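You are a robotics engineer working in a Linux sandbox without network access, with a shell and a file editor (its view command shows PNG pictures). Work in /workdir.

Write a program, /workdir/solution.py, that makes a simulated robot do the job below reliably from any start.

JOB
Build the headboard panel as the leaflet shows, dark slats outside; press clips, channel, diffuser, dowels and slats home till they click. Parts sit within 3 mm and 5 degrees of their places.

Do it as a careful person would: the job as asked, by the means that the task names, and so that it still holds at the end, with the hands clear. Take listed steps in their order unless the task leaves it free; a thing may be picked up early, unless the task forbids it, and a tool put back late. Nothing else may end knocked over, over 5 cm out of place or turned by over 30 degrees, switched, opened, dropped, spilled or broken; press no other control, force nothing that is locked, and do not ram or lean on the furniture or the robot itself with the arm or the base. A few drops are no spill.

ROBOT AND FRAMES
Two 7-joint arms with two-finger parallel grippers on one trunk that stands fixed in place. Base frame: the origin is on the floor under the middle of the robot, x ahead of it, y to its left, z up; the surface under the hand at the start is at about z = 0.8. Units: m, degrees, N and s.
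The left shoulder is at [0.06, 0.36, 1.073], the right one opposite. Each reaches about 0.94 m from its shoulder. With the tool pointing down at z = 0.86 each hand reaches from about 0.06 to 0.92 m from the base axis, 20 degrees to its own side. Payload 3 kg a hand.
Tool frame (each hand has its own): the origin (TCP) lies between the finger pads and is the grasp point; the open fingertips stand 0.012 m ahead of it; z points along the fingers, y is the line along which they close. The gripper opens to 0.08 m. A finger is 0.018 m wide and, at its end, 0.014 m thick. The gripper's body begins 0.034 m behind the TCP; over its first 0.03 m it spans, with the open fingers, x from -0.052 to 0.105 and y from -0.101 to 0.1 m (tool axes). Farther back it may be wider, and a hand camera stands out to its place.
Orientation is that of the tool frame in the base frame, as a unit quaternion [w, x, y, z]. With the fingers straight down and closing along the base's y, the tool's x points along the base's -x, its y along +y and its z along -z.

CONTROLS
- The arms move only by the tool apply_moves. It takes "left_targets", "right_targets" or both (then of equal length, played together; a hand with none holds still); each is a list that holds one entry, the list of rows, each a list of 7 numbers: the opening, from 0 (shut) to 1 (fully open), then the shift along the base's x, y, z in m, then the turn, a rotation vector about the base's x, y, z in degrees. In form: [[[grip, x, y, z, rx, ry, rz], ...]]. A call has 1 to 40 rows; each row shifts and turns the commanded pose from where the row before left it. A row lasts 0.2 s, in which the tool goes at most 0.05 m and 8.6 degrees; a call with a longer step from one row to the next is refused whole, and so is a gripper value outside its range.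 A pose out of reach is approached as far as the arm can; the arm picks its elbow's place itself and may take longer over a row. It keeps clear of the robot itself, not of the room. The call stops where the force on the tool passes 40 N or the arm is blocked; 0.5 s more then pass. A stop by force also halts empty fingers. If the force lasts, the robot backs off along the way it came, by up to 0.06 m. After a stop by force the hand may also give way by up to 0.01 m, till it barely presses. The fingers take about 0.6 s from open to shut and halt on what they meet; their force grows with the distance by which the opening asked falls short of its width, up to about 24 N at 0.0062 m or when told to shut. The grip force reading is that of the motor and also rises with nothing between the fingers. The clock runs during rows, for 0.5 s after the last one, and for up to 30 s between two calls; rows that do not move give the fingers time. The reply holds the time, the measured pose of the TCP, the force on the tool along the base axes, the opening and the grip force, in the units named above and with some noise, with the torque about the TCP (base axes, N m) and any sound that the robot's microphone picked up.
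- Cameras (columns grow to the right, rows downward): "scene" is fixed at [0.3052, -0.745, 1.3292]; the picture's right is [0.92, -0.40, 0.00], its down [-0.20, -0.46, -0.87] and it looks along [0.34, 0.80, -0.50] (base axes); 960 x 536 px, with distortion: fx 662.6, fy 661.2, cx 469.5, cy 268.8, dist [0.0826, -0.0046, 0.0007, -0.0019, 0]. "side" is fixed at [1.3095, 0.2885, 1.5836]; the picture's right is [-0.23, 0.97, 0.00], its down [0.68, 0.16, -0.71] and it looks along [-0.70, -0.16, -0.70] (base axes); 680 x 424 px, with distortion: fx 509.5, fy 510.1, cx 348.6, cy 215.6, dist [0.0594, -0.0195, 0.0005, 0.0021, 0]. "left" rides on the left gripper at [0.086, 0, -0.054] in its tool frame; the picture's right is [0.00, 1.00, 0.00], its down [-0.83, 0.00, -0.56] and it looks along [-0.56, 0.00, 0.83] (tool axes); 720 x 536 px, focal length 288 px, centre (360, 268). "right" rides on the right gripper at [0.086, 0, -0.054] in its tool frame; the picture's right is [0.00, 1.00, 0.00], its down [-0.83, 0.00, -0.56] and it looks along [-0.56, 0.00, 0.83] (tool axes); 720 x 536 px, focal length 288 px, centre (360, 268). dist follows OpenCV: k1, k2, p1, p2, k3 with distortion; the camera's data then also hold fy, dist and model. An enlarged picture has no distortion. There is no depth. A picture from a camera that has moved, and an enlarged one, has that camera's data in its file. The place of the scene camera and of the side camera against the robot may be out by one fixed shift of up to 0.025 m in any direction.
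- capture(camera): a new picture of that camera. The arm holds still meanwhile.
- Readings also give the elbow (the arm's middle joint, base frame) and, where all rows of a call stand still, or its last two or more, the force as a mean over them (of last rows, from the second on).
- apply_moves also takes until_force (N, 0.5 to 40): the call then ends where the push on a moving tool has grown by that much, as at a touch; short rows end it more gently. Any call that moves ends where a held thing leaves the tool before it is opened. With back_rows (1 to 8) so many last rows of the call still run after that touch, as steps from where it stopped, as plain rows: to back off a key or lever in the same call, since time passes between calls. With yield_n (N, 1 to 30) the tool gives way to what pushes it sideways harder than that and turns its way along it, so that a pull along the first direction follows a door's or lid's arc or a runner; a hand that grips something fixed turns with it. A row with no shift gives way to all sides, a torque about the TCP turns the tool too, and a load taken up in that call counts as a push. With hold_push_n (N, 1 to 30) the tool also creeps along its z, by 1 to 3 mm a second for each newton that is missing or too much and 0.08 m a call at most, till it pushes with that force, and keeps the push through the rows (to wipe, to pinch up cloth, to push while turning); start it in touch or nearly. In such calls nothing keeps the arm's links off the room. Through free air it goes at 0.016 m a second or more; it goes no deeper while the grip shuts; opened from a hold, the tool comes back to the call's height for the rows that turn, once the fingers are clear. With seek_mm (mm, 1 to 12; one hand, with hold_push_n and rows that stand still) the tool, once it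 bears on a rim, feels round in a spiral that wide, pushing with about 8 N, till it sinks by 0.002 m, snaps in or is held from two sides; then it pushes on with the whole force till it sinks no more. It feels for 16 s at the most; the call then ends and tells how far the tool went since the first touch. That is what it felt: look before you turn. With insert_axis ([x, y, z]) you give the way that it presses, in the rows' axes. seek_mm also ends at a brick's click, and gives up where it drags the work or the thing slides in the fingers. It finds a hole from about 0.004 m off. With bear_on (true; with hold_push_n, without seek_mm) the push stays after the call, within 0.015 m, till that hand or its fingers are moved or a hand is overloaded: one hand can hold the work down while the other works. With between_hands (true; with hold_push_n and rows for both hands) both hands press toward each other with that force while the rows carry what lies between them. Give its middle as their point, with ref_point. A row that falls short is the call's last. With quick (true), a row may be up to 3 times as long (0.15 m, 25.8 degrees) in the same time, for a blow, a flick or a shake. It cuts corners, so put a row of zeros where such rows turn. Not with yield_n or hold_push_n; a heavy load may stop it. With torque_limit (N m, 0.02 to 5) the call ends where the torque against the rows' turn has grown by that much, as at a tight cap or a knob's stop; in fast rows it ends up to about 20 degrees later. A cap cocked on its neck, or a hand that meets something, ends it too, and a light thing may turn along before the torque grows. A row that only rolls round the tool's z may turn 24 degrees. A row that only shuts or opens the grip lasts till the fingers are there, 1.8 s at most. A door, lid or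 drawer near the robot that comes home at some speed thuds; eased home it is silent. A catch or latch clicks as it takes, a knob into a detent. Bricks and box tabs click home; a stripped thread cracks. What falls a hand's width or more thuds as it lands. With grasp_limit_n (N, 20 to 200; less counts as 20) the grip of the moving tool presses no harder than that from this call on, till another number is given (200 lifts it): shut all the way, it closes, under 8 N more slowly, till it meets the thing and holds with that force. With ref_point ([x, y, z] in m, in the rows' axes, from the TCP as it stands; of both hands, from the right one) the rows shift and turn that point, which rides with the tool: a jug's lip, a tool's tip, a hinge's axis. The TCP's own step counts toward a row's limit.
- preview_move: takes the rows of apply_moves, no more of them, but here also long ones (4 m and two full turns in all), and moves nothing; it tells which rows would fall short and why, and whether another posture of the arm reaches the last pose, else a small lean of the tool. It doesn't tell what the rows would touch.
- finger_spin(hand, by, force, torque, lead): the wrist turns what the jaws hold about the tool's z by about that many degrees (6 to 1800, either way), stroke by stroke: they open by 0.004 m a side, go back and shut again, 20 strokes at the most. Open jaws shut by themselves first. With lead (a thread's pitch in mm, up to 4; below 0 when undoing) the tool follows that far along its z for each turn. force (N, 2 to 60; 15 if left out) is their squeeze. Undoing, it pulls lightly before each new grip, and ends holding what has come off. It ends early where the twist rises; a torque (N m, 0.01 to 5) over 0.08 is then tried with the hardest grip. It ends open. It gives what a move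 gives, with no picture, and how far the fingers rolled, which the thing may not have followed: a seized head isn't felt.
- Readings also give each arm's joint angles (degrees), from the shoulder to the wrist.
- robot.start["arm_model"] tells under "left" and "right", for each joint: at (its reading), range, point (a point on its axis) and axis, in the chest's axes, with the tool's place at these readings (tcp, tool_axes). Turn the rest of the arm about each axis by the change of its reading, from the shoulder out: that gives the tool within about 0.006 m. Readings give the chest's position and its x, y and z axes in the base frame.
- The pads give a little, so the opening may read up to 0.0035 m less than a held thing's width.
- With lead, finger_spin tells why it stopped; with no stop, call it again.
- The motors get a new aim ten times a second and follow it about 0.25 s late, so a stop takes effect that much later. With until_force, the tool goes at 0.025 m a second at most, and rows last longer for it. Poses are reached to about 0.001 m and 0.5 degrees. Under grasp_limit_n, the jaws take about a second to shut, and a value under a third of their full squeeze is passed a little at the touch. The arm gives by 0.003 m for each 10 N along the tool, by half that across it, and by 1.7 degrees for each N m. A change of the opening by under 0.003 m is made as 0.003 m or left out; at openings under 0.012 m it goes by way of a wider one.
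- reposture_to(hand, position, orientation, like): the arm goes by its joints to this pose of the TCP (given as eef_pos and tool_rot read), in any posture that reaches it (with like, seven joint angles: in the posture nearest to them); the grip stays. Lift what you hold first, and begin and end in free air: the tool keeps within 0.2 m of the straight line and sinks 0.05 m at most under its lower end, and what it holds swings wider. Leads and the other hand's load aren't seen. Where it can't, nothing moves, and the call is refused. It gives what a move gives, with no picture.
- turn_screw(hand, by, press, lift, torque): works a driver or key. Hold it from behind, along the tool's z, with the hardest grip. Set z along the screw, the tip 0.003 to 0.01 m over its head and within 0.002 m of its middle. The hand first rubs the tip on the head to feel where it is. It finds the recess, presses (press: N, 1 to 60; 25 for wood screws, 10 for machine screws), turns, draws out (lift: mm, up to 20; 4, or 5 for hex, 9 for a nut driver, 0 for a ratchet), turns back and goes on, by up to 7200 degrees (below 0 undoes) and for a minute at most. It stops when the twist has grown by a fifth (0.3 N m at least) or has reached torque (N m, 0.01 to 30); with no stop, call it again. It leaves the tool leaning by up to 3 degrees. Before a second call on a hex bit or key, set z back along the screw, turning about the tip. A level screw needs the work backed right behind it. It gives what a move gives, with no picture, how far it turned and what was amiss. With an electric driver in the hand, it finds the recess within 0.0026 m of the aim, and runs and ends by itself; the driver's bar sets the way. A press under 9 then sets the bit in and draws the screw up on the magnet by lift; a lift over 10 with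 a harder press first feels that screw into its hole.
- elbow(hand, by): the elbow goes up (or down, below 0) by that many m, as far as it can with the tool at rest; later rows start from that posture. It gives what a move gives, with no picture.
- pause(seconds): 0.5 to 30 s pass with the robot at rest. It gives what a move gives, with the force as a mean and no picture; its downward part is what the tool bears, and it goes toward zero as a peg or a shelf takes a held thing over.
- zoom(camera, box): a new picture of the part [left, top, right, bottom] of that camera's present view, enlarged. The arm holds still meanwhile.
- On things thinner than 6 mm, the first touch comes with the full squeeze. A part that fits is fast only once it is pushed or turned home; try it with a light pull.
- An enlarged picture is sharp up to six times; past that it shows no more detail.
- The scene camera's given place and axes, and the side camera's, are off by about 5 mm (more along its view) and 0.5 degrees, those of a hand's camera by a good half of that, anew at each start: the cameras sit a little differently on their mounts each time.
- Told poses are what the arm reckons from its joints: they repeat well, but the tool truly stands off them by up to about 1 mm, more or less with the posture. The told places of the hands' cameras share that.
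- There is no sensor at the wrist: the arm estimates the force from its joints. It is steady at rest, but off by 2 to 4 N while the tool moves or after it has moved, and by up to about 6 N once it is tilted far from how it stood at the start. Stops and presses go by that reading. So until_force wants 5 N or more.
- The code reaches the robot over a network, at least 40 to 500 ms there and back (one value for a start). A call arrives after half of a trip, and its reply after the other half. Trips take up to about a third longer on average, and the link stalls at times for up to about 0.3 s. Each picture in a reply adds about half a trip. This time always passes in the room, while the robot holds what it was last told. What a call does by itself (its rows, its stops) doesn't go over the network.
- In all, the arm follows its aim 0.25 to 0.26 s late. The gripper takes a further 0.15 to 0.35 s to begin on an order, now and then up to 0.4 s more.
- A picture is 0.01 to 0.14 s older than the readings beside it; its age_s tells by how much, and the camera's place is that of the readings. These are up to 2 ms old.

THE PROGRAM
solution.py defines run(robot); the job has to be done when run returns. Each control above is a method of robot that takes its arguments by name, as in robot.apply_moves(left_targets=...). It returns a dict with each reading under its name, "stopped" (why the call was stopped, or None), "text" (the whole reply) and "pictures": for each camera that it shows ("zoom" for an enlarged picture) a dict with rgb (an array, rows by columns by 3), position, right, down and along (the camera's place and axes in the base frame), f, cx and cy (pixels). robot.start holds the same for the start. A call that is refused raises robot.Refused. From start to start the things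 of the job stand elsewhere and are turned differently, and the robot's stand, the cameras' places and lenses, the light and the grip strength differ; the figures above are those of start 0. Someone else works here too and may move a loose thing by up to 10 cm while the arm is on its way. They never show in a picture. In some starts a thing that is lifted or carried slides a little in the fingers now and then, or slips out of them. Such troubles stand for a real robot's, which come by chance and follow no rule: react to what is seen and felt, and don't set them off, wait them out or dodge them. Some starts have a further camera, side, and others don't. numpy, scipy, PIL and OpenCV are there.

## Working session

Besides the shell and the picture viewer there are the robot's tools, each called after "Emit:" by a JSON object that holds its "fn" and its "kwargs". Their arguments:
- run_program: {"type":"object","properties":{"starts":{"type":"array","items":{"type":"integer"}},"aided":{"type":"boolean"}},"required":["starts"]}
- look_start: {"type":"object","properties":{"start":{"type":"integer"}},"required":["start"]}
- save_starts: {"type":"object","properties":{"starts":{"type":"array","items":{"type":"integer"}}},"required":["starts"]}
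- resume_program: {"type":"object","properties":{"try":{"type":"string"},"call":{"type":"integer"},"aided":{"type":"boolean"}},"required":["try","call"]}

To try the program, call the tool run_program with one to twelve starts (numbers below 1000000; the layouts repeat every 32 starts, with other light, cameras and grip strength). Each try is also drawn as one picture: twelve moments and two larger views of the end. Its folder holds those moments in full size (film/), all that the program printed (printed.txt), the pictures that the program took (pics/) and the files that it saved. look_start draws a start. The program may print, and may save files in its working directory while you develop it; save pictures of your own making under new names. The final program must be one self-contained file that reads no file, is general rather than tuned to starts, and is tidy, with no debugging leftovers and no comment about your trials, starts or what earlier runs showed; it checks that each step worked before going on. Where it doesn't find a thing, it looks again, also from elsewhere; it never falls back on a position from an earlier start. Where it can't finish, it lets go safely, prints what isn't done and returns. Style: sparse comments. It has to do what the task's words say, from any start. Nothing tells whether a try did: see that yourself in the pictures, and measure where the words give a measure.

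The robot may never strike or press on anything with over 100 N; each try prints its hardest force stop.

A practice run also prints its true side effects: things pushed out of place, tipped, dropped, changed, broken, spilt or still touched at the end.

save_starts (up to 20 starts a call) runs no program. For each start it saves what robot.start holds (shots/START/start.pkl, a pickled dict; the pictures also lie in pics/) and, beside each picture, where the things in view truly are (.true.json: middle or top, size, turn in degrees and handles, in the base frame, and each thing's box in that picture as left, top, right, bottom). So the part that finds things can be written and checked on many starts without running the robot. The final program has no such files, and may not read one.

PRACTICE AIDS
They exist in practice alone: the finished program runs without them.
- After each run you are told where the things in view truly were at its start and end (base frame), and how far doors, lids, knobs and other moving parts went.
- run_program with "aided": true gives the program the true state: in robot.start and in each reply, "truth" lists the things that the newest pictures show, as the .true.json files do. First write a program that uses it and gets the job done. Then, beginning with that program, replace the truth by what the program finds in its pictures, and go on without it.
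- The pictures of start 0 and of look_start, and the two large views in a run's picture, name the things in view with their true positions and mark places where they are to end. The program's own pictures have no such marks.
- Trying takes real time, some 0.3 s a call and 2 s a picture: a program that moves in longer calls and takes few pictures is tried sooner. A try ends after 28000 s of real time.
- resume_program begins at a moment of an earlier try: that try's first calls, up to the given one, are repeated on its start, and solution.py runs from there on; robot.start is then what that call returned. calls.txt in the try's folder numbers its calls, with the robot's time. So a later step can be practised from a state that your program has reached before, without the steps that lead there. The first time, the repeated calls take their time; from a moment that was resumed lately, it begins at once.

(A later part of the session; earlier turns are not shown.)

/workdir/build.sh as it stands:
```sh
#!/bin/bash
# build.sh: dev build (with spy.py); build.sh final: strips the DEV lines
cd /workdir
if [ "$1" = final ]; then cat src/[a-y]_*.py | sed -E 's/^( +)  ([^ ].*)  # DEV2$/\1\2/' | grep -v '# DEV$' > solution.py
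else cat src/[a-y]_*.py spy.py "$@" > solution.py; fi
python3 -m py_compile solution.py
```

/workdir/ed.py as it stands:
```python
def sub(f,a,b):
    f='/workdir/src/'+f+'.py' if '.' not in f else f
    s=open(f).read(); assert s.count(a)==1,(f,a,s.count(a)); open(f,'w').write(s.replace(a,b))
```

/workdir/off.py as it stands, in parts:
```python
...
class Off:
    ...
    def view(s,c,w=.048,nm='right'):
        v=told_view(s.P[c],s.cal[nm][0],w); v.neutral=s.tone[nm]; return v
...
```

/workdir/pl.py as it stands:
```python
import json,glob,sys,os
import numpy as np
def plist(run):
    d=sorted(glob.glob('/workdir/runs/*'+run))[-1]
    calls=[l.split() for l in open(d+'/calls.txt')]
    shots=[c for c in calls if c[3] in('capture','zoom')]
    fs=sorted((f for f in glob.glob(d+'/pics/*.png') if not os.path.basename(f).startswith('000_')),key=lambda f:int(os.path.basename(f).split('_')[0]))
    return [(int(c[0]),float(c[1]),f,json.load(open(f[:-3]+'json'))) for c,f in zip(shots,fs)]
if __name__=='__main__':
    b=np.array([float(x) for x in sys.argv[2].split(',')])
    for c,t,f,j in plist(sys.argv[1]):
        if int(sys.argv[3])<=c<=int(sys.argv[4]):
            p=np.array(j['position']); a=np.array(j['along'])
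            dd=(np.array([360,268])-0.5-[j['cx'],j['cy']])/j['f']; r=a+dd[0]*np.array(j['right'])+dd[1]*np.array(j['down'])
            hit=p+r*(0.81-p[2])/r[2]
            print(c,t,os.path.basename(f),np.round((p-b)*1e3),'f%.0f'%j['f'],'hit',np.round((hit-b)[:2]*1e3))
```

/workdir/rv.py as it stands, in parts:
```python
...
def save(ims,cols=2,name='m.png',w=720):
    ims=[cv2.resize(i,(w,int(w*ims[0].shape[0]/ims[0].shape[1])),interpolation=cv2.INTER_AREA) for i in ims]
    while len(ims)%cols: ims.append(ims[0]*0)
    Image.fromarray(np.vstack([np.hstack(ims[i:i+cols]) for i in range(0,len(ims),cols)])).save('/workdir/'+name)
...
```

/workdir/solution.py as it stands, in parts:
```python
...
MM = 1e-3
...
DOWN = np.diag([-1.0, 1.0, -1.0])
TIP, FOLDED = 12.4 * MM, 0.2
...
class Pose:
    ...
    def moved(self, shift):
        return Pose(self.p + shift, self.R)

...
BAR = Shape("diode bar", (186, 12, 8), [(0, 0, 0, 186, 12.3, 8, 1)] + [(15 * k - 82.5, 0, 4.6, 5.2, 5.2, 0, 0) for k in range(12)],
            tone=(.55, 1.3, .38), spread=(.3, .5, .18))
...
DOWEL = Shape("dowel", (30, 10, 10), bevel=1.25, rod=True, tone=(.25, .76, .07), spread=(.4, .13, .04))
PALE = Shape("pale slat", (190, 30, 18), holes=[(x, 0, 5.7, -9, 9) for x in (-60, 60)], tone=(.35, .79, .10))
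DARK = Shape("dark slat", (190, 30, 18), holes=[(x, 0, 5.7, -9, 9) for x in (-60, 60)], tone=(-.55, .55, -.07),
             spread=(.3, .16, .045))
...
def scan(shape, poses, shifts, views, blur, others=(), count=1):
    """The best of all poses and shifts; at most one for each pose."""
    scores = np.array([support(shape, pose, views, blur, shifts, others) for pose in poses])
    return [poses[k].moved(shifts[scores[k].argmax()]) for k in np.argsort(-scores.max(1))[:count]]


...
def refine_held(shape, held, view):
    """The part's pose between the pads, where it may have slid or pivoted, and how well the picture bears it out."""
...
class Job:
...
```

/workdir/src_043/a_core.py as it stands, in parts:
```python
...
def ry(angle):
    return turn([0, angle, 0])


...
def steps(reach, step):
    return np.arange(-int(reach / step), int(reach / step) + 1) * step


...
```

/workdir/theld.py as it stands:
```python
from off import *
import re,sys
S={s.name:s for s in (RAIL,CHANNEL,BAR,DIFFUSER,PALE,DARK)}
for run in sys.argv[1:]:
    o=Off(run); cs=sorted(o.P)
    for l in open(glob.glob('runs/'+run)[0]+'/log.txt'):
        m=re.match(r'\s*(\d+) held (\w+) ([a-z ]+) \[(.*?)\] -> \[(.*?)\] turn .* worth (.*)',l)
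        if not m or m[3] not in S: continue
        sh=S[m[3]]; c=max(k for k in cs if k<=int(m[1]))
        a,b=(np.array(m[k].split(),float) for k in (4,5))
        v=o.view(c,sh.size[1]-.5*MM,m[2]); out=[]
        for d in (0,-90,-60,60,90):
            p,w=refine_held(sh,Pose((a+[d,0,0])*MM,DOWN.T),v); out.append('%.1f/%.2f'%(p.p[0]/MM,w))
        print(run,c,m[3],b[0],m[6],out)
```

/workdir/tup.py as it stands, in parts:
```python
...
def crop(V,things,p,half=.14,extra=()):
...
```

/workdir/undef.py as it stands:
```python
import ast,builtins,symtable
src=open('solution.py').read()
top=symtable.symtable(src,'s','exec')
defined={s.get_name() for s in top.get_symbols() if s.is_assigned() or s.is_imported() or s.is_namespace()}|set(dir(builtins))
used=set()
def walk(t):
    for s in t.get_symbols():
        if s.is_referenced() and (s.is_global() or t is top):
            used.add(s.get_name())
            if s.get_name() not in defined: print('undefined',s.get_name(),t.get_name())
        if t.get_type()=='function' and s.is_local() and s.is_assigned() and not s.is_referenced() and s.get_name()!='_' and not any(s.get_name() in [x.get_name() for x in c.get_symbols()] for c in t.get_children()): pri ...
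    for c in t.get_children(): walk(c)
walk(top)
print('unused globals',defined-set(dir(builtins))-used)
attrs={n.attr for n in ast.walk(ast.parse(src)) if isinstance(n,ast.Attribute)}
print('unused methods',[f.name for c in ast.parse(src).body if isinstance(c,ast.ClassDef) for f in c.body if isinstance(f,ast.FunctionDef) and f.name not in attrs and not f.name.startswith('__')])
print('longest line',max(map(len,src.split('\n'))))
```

```bash
cd /workdir && python3 - <<'E'
from ed import sub
sub('e_find', """    for x in (-0.07, 0.07) if shape.long else ():
        tries += scan(shape, [pivot.moved(x * pivot.R[:, 0]) for pivot in pivots], shifts, [view], 0.7 * MM)
""", """    for end in (-1, 1) if shape.long else ():
        shift = (end * (shape.size[0] / 2 - 45 * MM) - held.p[0]) * view.tool.R[:, 0]
        tries += scan(shape, [pivot.moved(shift) for pivot in pivots], shifts, [view], 0.7 * MM)
""")
E
cat > stop5.py <<'E'
_complete = Job.complete
def complete(self, shape, homes):
    if shape in (DOWEL, PALE, DARK): return
    _complete(self, shape, homes)
Job.complete = complete
E
(python3 theld.py 042_start24 > a1.txt & python3 theld.py 042_start30 > a2.txt; wait); cat a1.txt a2.txt; python3 - <<'E'
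from off import *
o=Off('043_start278')
v=o.view(256,w=.0115)
held=Pose([-15*MM,0,TIP+4*MM-5*MM],DOWN.T)
p,w=refine_held(BAR,held,v); print(p.p/MM,'%.2f'%w)
E
./build.sh stop5.py
python3 - <<'E'
from PIL import Image
ims=[Image.open(f'/workdir/runs/043_start{s}/film.png').crop((0,620,640,980)) for s in (281,287,272,273,267,264,260,285)]
m=Image.new('RGB',(1280,1440))
for k,im in enumerate(ims): m.paste(im,(k%2*640,k//2*360))
m.save('/workdir/m.png')
E
ls runs/043_start281/film
```

```text
042_start24 87 rail -0.3 0.86 ['-0.4/0.87', '38.7/0.58', '38.7/0.58', '11.3/0.60', '49.1/0.60']
042_start24 111 rail -0.2 0.90 ['-0.3/0.90', '-102.6/0.57', '-100.9/0.54', '12.7/0.67', '93.2/0.56']
042_start24 236 channel -15.4 0.92 ['-15.5/0.92', '-44.2/0.84', '-44.3/0.85', '-45.2/0.85', '-44.2/0.84']
042_start24 269 diode bar -14.6 0.91 ['-14.7/0.91', '-14.7/0.91', '-14.7/0.91', '45.0/0.86', '-14.7/0.91']
042_start24 295 diffuser -14.9 0.88 ['-15.0/0.88', '0.4/0.78', '-17.2/0.77', '-17.2/0.77', '-17.3/0.77']
042_start24 854 pale slat -0.6 0.88 ['-0.7/0.88', '-3.6/0.67', '-10.1/0.58', '12.3/0.61', '119.6/0.82']
042_start24 882 pale slat -0.3 0.89 ['-0.4/0.89', '1.2/0.73', '1.2/0.73', '1.2/0.73', '1.2/0.73']
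042_start24 912 dark slat -0.3 0.88 ['-0.5/0.88', '0.8/0.73', '0.8/0.73', '0.8/0.73', '0.8/0.73']
042_start24 941 dark slat -0.5 0.90 ['-0.7/0.90', '1.3/0.72', '1.3/0.72', '1.3/0.72', '119.6/0.73']
042_start30 108 rail -0.2 0.88 ['0.1/0.88', '32.4/0.66', '32.2/0.64', '15.6/0.67', '95.4/0.61']
042_start30 180 rail -45.1 0.90 ['-44.7/0.90', '-44.7/0.90', '-44.7/0.90', '-44.7/0.90', '-44.7/0.90']
042_start30 286 channel -15.3 0.87 ['-14.9/0.87', '-138.4/0.78', '-44.6/0.79', '-44.7/0.79', '-14.9/0.87']
042_start30 316 diode bar -15.1 0.89 ['-14.7/0.89', '-14.7/0.89', '-14.7/0.89', '-14.7/0.89', '-14.7/0.89']
042_start30 345 diffuser -14.7 0.84 ['-14.3/0.84', '39.0/0.73', '22.3/0.73', '-14.3/0.86', '-14.3/0.86']
042_start30 943 pale slat 0.3 0.89 ['-0.2/0.89', '0.2/0.88', '0.2/0.88', '0.2/0.88', '0.2/0.88']
042_start30 972 pale slat -15.3 0.87 ['-15.7/0.88', '-15.7/0.88', '-15.7/0.88', '-15.8/0.87', '-15.7/0.87']
042_start30 1002 dark slat -0.2 0.88 ['-0.7/0.89', '1.1/0.69', '3.7/0.63', '0.9/0.75', '119.1/0.70']
042_start30 1027 dark slat 0.1 0.86 ['-0.4/0.86', '-9.6/0.58', '-9.5/0.58', '58.1/0.59', '119.8/0.74']
[72.79 -0.23 10.63] 0.91
00_0s.png
01_51s.png
02_96s.png
03_202s.png
04_317s.png
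05_504s.png
06_812s.png
07_1004s.png
08_1236s.png
09_1534s.png
10_1912s.png
11_2297s.png
```

View /workdir/m.png

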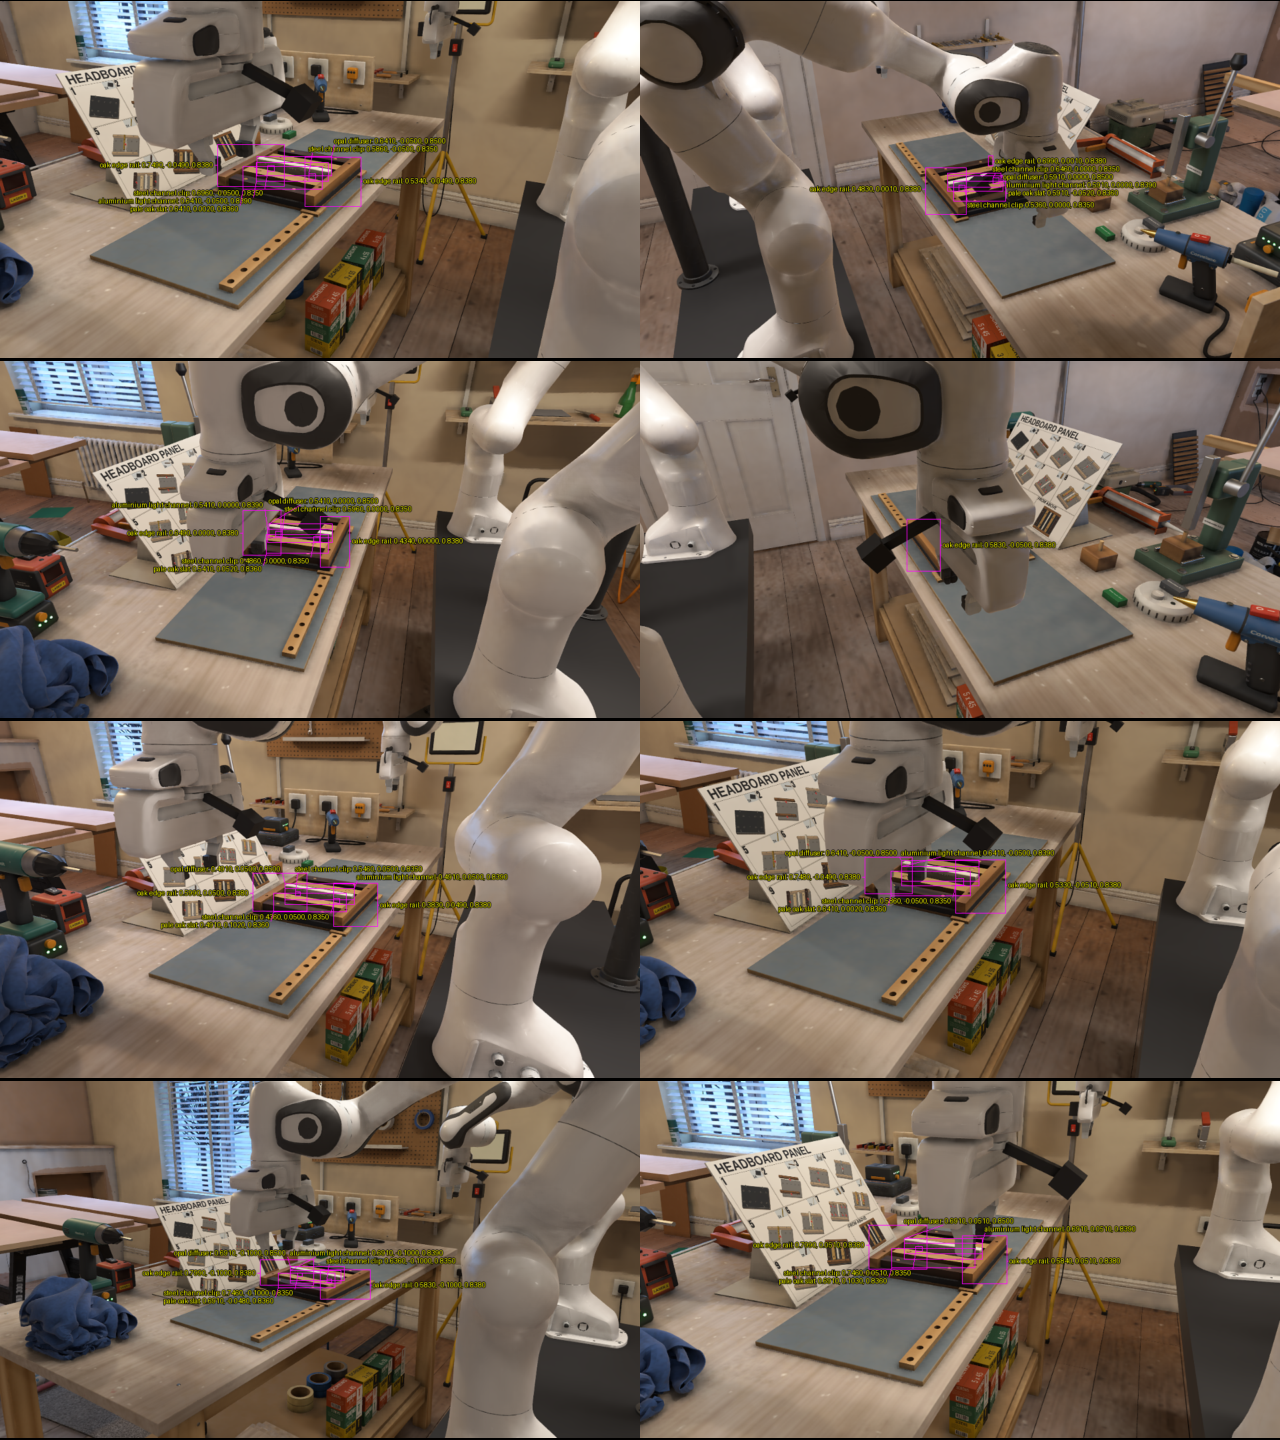

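```bash
cd /workdir && python3 - <<'E'
from ed import sub
sub('e_find', """    for end in (-1, 1) if shape.long else ():
        shift = (end * (shape.size[0] / 2 - 45 * MM) - held.p[0]) * view.tool.R[:, 0]
        tries += scan(shape, [pivot.moved(shift) for pivot in pivots], shifts, [view], 0.7 * MM)
""", """    if shape.long:
        # The part may have been moved lengthwise just before it was gripped.
        places = [pivot.moved((x - held.p[0]) * view.tool.R[:, 0]) for x in steps(0.08, 0.02) for pivot in pivots[6:-6]]
        tries += scan(shape, places, shifts[abs(shifts @ view.tool.R[:, 0]) < 10.5 * MM], [view], 0.7 * MM, count=3)
""")
E
grep -n "def steps" -A3 src/a_core.py; time (python3 theld.py 042_start24 > a1.txt & python3 theld.py 042_start30 > a2.txt; wait); cat a1.txt a2.txt; python3 - <<'E'
from off import *
o=Off('043_start278')
v=o.view(256,w=.0115)
held=Pose([-15*MM,0,TIP+4*MM-5*MM],DOWN.T)
p,w=refine_held(BAR,held,v); print(p.p/MM,'%.2f'%w)
E
cat > lastpic.py <<'E'
import sys,cv2,numpy as np
from PIL import Image
from pl import plist
ims=[]
for s in sys.argv[2:]:
    c,t,f,j=plist('%s_start%s'%(sys.argv[1],s))[-1]
    im=cv2.resize(np.array(Image.open(f).convert('RGB')),(500,372),interpolation=cv2.INTER_AREA)
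    cv2.putText(im,s,(5,18),0,.6,(255,255,0),2); ims.append(im)
while len(ims)%3: ims.append(ims[0]*0)
Image.fromarray(np.vstack([np.hstack(ims[i:i+3]) for i in range(0,len(ims),3)])).save('m.png')
E
python3 lastpic.py 043 281 287 272 273 267 264 260 285
```

```text
68:def steps(reach, step):
69-    return np.arange(-int(reach / step), int(reach / step) + 1) * step
70-
71-
042_start24 87 rail -0.3 0.86 ['-0.4/0.87', '-0.4/0.87', '-0.4/0.87', '-0.4/0.87', '-0.4/0.87']
042_start24 111 rail -0.2 0.90 ['-0.3/0.90', '-0.2/0.90', '-0.3/0.90', '-0.3/0.90', '-0.3/0.90']
042_start24 236 channel -15.4 0.92 ['-15.5/0.92', '-15.5/0.92', '-15.5/0.92', '-15.5/0.92', '-15.5/0.92']
042_start24 269 diode bar -14.6 0.91 ['-14.7/0.91', '-14.7/0.91', '-14.7/0.91', '45.0/0.86', '-14.7/0.91']
042_start24 295 diffuser -14.9 0.88 ['-15.0/0.88', '-15.0/0.89', '-15.0/0.88', '-15.0/0.88', '-15.0/0.88']
042_start24 854 pale slat -0.6 0.88 ['-0.7/0.88', '-0.7/0.88', '-0.7/0.88', '-0.7/0.88', '-0.7/0.88']
042_start24 882 pale slat -0.3 0.89 ['-0.4/0.89', '-0.4/0.89', '-0.4/0.89', '-0.4/0.89', '-0.4/0.89']
042_start24 912 dark slat -0.3 0.88 ['-0.5/0.88', '-0.5/0.88', '-0.5/0.88', '-0.5/0.88', '-0.5/0.88']
042_start24 941 dark slat -0.5 0.90 ['-0.7/0.90', '-0.7/0.90', '-0.7/0.90', '-0.7/0.90', '-0.7/0.90']
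042_start30 108 rail -0.2 0.88 ['0.1/0.88', '0.1/0.88', '0.1/0.88', '0.1/0.88', '0.1/0.88']
042_start30 180 rail -45.1 0.90 ['-44.7/0.90', '-44.7/0.90', '-44.7/0.90', '-44.7/0.90', '-44.7/0.90']
042_start30 286 channel -15.3 0.87 ['-14.9/0.87', '-14.9/0.87', '-14.9/0.87', '-14.8/0.87', '-14.9/0.87']
042_start30 316 diode bar -15.1 0.89 ['-14.7/0.89', '-14.7/0.89', '-14.7/0.89', '-14.7/0.89', '-14.7/0.89']
042_start30 345 diffuser -14.7 0.84 ['-14.3/0.84', '-14.3/0.85', '-14.3/0.85', '-14.3/0.85', '-14.3/0.85']
042_start30 943 pale slat 0.3 0.89 ['-0.2/0.89', '-0.2/0.89', '-0.2/0.90', '-0.2/0.89', '-0.2/0.90']
042_start30 972 pale slat -15.3 0.87 ['-15.7/0.88', '-15.7/0.88', '-15.7/0.88', '-15.7/0.88', '-15.7/0.88']
042_start30 1002 dark slat -0.2 0.88 ['-0.7/0.89', '-0.7/0.89', '-0.7/0.89', '-0.7/0.89', '-0.7/0.89']
042_start30 1027 dark slat 0.1 0.86 ['-0.4/0.86', '-0.4/0.86', '-0.4/0.86', '-0.4/0.86', '-0.4/0.86']
[72.79 -0.23 10.63] 0.91
real	0m15.700s
user	0m29.842s
sys	0m0.727s
```

View /workdir/m.png

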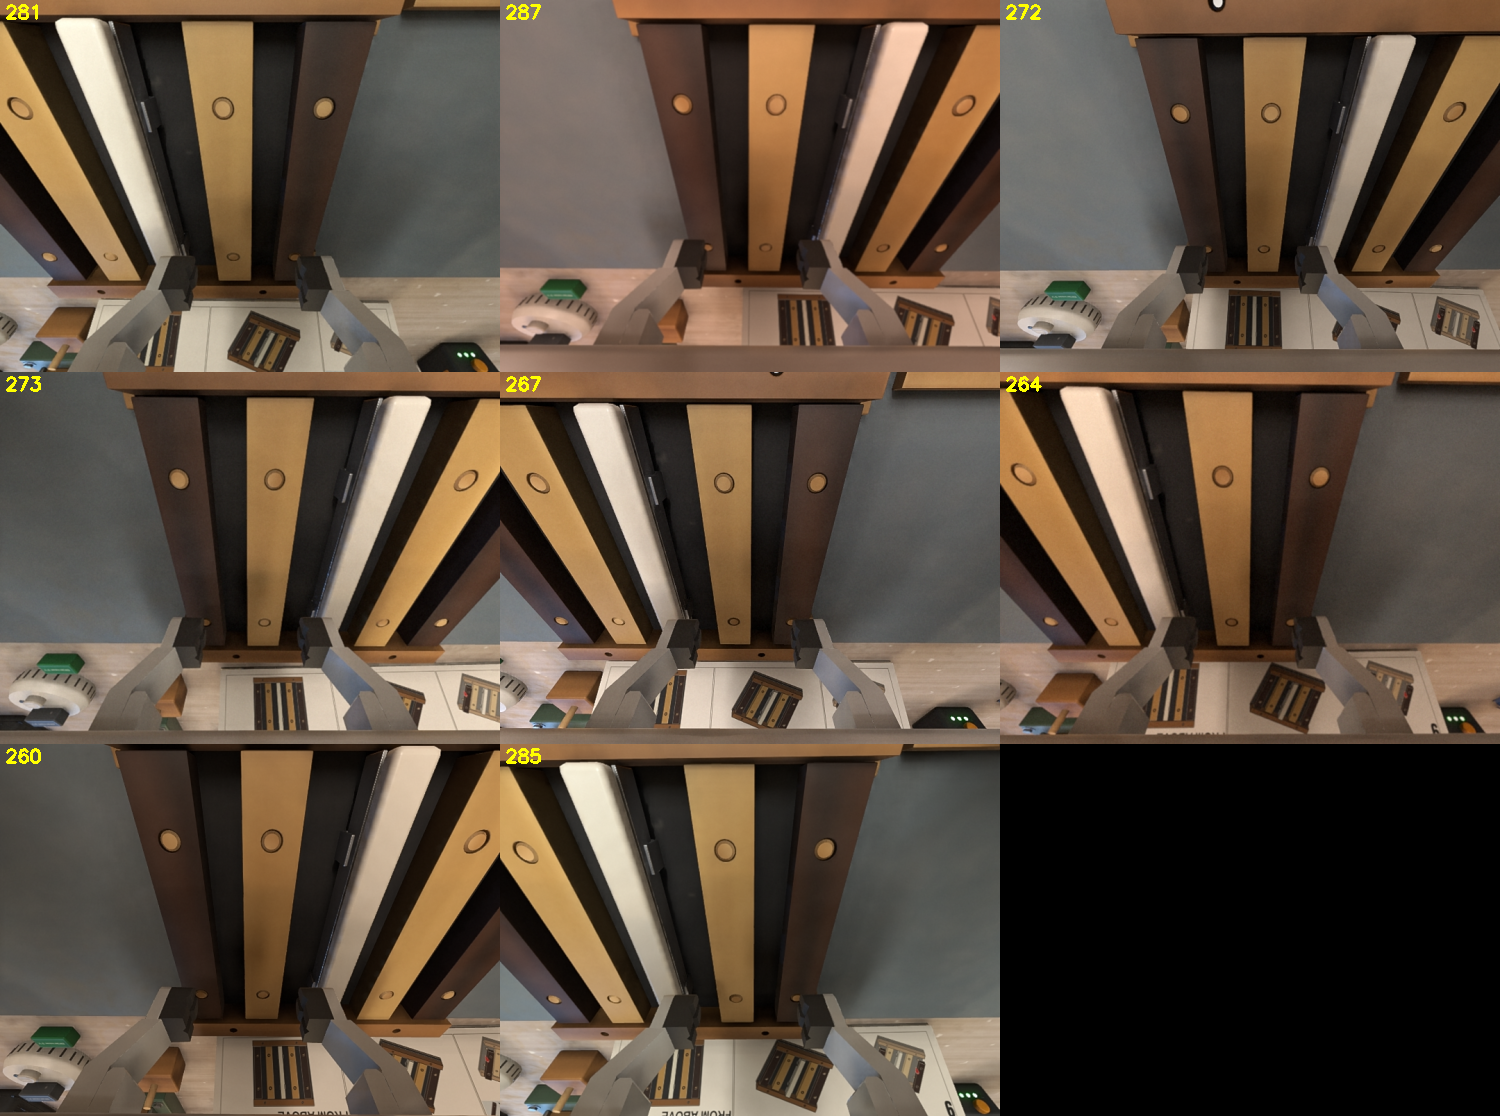

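```bash
cd /workdir && python3 - <<'E'
from ed import sub
sub('e_find', """    pivots = [view.tool @ Pose([0, 0, 0], ry(angle)) @ held for angle in (steps(12, 1.5) if shape.long else steps(24, 6))]
    slack = (3, 0.5, 3, 0.01, 4, 0.5) if shape.rod else (3, 0.5, 2, 0.7, 3, 0.5)
""", """    swings = [view.tool @ Pose([0, 0, 0], ry(angle)) for angle in (steps(12, 1.5) if shape.long else steps(24, 6))]
    pivots = [swing @ held for swing in swings]
    slack = (3, 0.5, 3, 0.01, 4, 0.5) if shape.rod else (3, 0.5, 2, 0.7, 3, 0.5)
""")
sub('e_find', """[pivot.moved((x - held.p[0]) * view.tool.R[:, 0]) for x in steps(0.08, 0.02) for pivot in pivots[6:-6]]""",
 """[swing @ Pose([x, *held.p[1:]], held.R) for x in steps(0.08, 0.02) for swing in swings]""")
E
time (python3 theld.py 042_start27 > a1.txt & python3 theld.py 042_start30 > a2.txt; wait); cat a1.txt a2.txt; ./build.sh stop5.py
```

```text
042_start27 102 rail -0.0 0.86 ['-0.3/0.86', '-0.3/0.86', '-0.3/0.86', '-0.3/0.86', '-0.3/0.86']
042_start27 130 rail -0.3 0.88 ['-0.6/0.88', '-0.6/0.88', '-0.6/0.88', '-0.6/0.88', '-0.6/0.88']
042_start27 224 channel -14.0 0.87 ['-14.2/0.87', '-137.9/0.81', '-75.3/0.72', '-13.8/0.74', '57.1/0.79']
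042_start27 253 diode bar -14.0 0.88 ['-14.3/0.89', '-14.2/0.89', '-14.2/0.89', '-14.2/0.89', '-14.2/0.89']
042_start27 278 diffuser -14.8 0.86 ['-15.1/0.86', '-15.1/0.86', '-15.1/0.86', '-15.1/0.86', '-15.1/0.86']
042_start27 852 pale slat 0.3 0.90 ['0.2/0.90', '0.1/0.90', '0.1/0.90', '0.1/0.90', '0.1/0.90']
042_start27 882 pale slat -0.0 0.90 ['-0.2/0.90', '-0.2/0.90', '-0.2/0.90', '-0.2/0.90', '-0.2/0.90']
042_start27 910 dark slat 0.7 0.87 ['0.5/0.87', '0.5/0.87', '0.5/0.87', '0.5/0.87', '0.5/0.87']
042_start27 939 dark slat -0.3 0.89 ['-0.5/0.89', '-0.5/0.89', '-0.5/0.89', '-0.5/0.89', '-0.5/0.89']
042_start30 108 rail -0.2 0.88 ['0.1/0.88', '0.1/0.88', '0.1/0.88', '0.1/0.88', '0.1/0.88']
042_start30 180 rail -45.1 0.90 ['-44.7/0.90', '-44.7/0.90', '-44.7/0.90', '-44.7/0.90', '-44.7/0.90']
042_start30 286 channel -15.3 0.87 ['-14.9/0.87', '-14.9/0.87', '-14.9/0.87', '-14.9/0.87', '-14.9/0.87']
042_start30 316 diode bar -15.1 0.89 ['-14.7/0.89', '-14.7/0.89', '-14.7/0.89', '-14.7/0.89', '-14.7/0.89']
042_start30 345 diffuser -14.7 0.84 ['-14.3/0.84', '-14.3/0.85', '-14.3/0.85', '-14.3/0.85', '-14.3/0.85']
042_start30 943 pale slat 0.3 0.89 ['-0.2/0.89', '-0.2/0.89', '-0.2/0.89', '-0.2/0.89', '-0.2/0.89']
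042_start30 972 pale slat -15.3 0.87 ['-15.7/0.88', '-15.7/0.88', '-15.7/0.88', '-15.7/0.88', '-15.7/0.88']
042_start30 1002 dark slat -0.2 0.88 ['-0.7/0.89', '-0.7/0.89', '-0.7/0.89', '-0.7/0.89', '-0.7/0.89']
042_start30 1027 dark slat 0.1 0.86 ['-0.4/0.86', '-0.4/0.86', '-0.4/0.86', '-0.4/0.86', '-0.4/0.86']
real	0m27.075s
user	0m51.633s
sys	0m0.789s
```

Emit:
{"fn": "run_program", "kwargs": {"starts": [278,286]}}

```text
start 278: the program ran to its end; ended at 565 s after 290 calls; force stops 0; side effects: none; picture: runs/044_start278/film.png
truly, at the start (base frame, m): oak edge rail middle [0.64, -0.395, 0.82], turned 0.0 degrees; oak edge rail middle [0.685, -0.457, 0.82], turned 7.0 degrees; yellow diode bar middle [0.675, -0.287, 0.813], turned -90.0 degrees; steel channel clip middle [0.507, -0.203, 0.817], turned 155.0 degrees; steel channel clip middle [0.483, -0.345, 0.814], turned 63.0 degrees; aluminium light channel middle [0.675, -0.235, 0.816], turned -90.0 degrees; opal diffuser middle [0.641, -0.327, 0.815], turned 92.0 degrees; slat dowel middle [0.77, 0.418, 0.805], turned -9.0 degrees; slat dowel middle [0.726, 0.402, 0.805], turned -150.0 degrees; slat dowel middle [0.726, 0.449, 0.805], turned 64.0 degrees; slat dowel middle [0.595, 0.439, 0.805], turned 97.0 degrees; slat dowel middle [0.496, 0.163, 0.814], turned -109.0 degrees; slat dowel middle [0.556, 0.231, 0.814], turned -33.0 degrees; slat dowel middle [0.486, -0.07, 0.812], turned -152.0 degrees; slat dowel middle [0.495, -0.024, 0.814], turned -87.0 degrees; pale oak slat middle [0.675, 0.335, 0.818], turned -90.0 degrees
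truly, at the end (base frame, m): oak edge rail middle [0.748, -0.05, 0.838], turned 90.0 degrees; oak edge rail middle [0.532, -0.05, 0.838], turned 90.0 degrees; yellow diode bar middle [0.64, -0.05, 0.837], turned -90.0 degrees; steel channel clip middle [0.695, -0.05, 0.835], turned 90.0 degrees; steel channel clip middle [0.585, -0.05, 0.835], turned 90.0 degrees; aluminium light channel middle [0.64, -0.05, 0.839], turned -90.0 degrees; opal diffuser middle [0.64, -0.05, 0.85], turned 90.0 degrees; slat dowel middle [0.77, 0.418, 0.805], turned -9.0 degrees; slat dowel middle [0.726, 0.402, 0.805], turned -150.0 degrees; slat dowel middle [0.726, 0.449, 0.805], turned 64.0 degrees; slat dowel middle [0.595, 0.439, 0.805], turned 97.0 degrees; slat dowel middle [0.496, 0.163, 0.814], turned -109.0 degrees; slat dowel middle [0.556, 0.231, 0.814], turned -33.0 degrees; slat dowel middle [0.519, -0.258, 0.814], turned 90.0 degrees; slat dowel middle [0.495, -0.024, 0.814], turned -87.0 degrees; pale oak slat middle [0.675, 0.335, 0.818], turned -90.0 degrees
The panel is assembled.

start 286: the program ran to its end; ended at 621 s after 327 calls; force stops 0; side effects: none; picture: runs/044_start286/film.png
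truly, at the start (base frame, m): oak edge rail middle [0.64, -0.295, 0.82], turned 0.0 degrees; oak edge rail middle [0.64, -0.35, 0.82], turned 0.0 degrees; yellow diode bar middle [0.675, -0.187, 0.813], turned -90.0 degrees; steel channel clip middle [0.491, -0.14, 0.817], turned -166.0 degrees; steel channel clip middle [0.474, -0.192, 0.808], turned 85.0 degrees; aluminium light channel middle [0.675, -0.135, 0.816], turned -90.0 degrees; opal diffuser middle [0.626, -0.258, 0.815], turned 90.0 degrees; slat dowel middle [0.505, 0.34, 0.814], turned -10.0 degrees; slat dowel middle [0.551, 0.379, 0.814], turned -32.0 degrees; slat dowel middle [0.492, 0.379, 0.814], turned 72.0 degrees; slat dowel middle [0.48, 0.425, 0.805], turned -165.0 degrees; slat dowel middle [0.465, 0.31, 0.805], turned -142.0 degrees; slat dowel middle [0.483, 0.272, 0.811], turned -125.0 degrees; slat dowel middle [0.559, 0.302, 0.814], turned 51.0 degrees; slat dowel middle [0.497, 0.246, 0.814], turned -115.0 degrees; pale oak slat middle [0.615, 0.539, 0.809], turned 97.0 degrees
truly, at the end (base frame, m): oak edge rail middle [0.748, 0.05, 0.838], turned 90.0 degrees; oak edge rail middle [0.533, 0.05, 0.838], turned 90.0 degrees; yellow diode bar middle [0.64, 0.051, 0.837], turned -90.0 degrees; steel channel clip middle [0.696, 0.05, 0.835], turned -90.0 degrees; steel channel clip middle [0.586, 0.05, 0.835], turned 90.0 degrees; aluminium light channel middle [0.641, 0.05, 0.839], turned -90.0 degrees; opal diffuser middle [0.641, 0.05, 0.85], turned 90.0 degrees; slat dowel middle [0.505, 0.34, 0.814], turned -10.0 degrees; slat dowel middle [0.551, 0.38, 0.814], turned -32.0 degrees; slat dowel middle [0.594, 0.439, 0.814], turned 90.0 degrees; slat dowel middle [0.48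, 0.425, 0.805], turned -165.0 degrees; slat dowel middle [0.465, 0.31, 0.805], turned -142.0 degrees; slat dowel middle [0.716, 0.359, 0.814], turned 94.0 degrees; slat dowel middle [0.559, 0.302, 0.814], turned 51.0 degrees; slat dowel middle [0.693, 0.37, 0.814], turned 93.0 degrees; pale oak slat middle [0.615, 0.539, 0.809], turned 97.0 degrees
The panel is assembled.
```

```bash
cd /workdir; ./build.sh final; for s in 278 286; do echo == $s; grep -A60 "inspect .* diode" runs/044_start$s/log.txt | cut -c1-150 | grep -v " board "; done; grep -h "placed" runs/0[34]*/log.txt | grep "felt True" | awk -F'[][]' '{split($2,a," "); z=(a[3]<0?-a[3]:a[3]); w=(a[6]<0?-a[6]:a[6]); if (z>2.2||w>2.2) print}' | head -20
```

```text
== 278
 247 inspect right diode bar [  35.5 -236.4  -13.9] yaw 0.1 rv [0. 0.] moved 0.6 worth 0.91
 247    edges [0.89, 0.95] True
 247 plan right diode bar direct score 12.0 margin 4.9 opening 22.0 [  20.5 -236.5   -2.5] yaw 0.1 rv [0. 0.]
 250 picked right diode bar width 11.2 of 12.0 off [ 0.2 -0.2 -0. ]
 254 held right diode bar [-14.8   0.   11.4] -> [-14.6  -0.   10.8] turn [-0.   0.1 -0. ] worth 0.88
 256    hover [-0.2 -0.2  7.1] F [ 2.8 -0.9  2.1] w 11.2 snaps 3 
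 257    touch [-0.4 -0.5  0.7] F [ 3.1 -1.   0.7] w 11.2 snaps 3 
 262 placed diode bar gaps [-0.6 -0.1  0.3 -0.6  0.1 -0.2] worth 0.82 felt True
 262 --- advance diffuser 1 cpu 102
 267 inspect right diffuser [   1.  -276.3  -11.5] yaw 2.1 rv [ 0. -0.] moved 0.7 worth 0.93
 267    edges [0.9, 0.93] True
 267 plan right diffuser direct score 12.0 margin 5.0 opening 28.0 [ -14.  -276.9   -0.6] yaw 2.1 rv [ 0. -0.]
 272 picked right diffuser width 17.0 of 18.0 off [-0.3  0.3  0.6]
 276 held right diffuser [-15.3  -0.   11.5] -> [-15.5  -0.1  11.1] turn [0.  0.2 0.1] worth 0.88
 279    hover [-0.2 -0.1  9.4] F [0.5 0.4 0.9] w 17.0 snaps 3 
 280    touch [-0.1  0.   1.4] F [ 0.4 -1.2  2. ] w 17.0 snaps 3 stopped in row 6 (right hand): the force on the tool changed
 281    push 14 [ 0.4 -0.1  1. ] F [-2.5 -3.  13.9] w 17.0 snaps 3 
 282    push 20 [-0.2 -0.5  0.5] F [-4.6 -5.7 19.6] w 17.0 snaps 4 
 288 placed diffuser gaps [-0.4  0.3 -0.3 -0.4 -0.4  0.5] worth 0.86 felt True
== 286
 273 inspect right diode bar [  35.3 -235.9  -15.8] yaw 0.1 rv [0. 0.] moved 1.7 worth 0.91
 273    edges [0.89, 0.96] True
 273 plan right diode bar direct score 12.0 margin 5.0 opening 22.0 [  20.3 -235.9   -4.4] yaw 0.1 rv [0. 0.]
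 277 picked right diode bar width 11.5 of 12.0 off [-0.  -0.4 -0.6]
 281 held right diode bar [-15.    0.   10.8] -> [-15.   -0.   10.1] turn [-0.2  0.2 -0.1] worth 0.89
 289    hover [0.7 0.  7.5] F [-0.5 -0.2 -1.5] w 11.5 snaps 3 
 290    touch [0.4 0.3 0.4] F [-0.6  0.4 -0.1] w 11.5 snaps 3 
 295 placed diode bar gaps [ 0.3  0.8  0.3  0.3  0.3 -0.1] worth 0.81 felt True
 295 --- advance diffuser 1 cpu 71
 300 inspect right diffuser [ -13.9 -306.9  -13.4] yaw 0.4 rv [-0.  0.] moved 6.9 worth 0.93
 300    edges [0.9, 0.93] True
 300 plan right diffuser direct score 12.0 margin 5.0 opening 28.0 [ -28.9 -307.    -2.5] yaw 0.4 rv [-0.  0.]
 304 picked right diffuser width 17.1 of 18.0 off [-0.3 -0.  -0.6]
 308 held right diffuser [-15.3   0.   10.3] -> [-15.1   0.1  10.1] turn [-0.   0.1 -0.3] worth 0.87
 313    hover [-0.3 -0.1  8.8] F [-0.4 -0.3 -1.5] w 17.1 snaps 3 
 314    touch [0.2 0.2 1.2] F [ 0.2 -0.1 -0.3] w 17.1 snaps 3 stopped in row 6 (right hand): the force on the tool changed
 315    push 14 [0.6 0.3 0.9] F [-2.4 -1.3 13.9] w 17.1 snaps 3 
 316    push 20 [-0.   0.2 -0. ] F [-4.3 -2.7 19.8] w 17.1 snaps 4 
 322 placed diffuser gaps [-0.1 -1.   3.1 -0.1 -0.2  0.2] worth 0.90 felt True
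 325    top [ 0.2 -0.1  0.3] [-1.2 -1.1  5.5] 4 
 547 placed dowel gaps [-0.4 -0.4  3.  -1.2 -0.1  3. ] worth 0.74 felt True
 322 placed diffuser gaps [-0.1 -1.   3.1 -0.1 -0.2  0.2] worth 0.90 felt True
```

```bash
cd /workdir && ./build.sh final && python3 undef.py | grep -v 'unused local'; grep -c "DEV\|_complete" solution.py; cp solution.py final_c.py; ls runs | sed 's/.*start//' | sort -nu | tail -15 | tr '\n' ' '
```

```text
undefined self top
unused globals {'run', '_'}
unused methods []
longest line 144
0
227 228 232 237 239 260 264 267 272 273 278 281 285 286 287 
```

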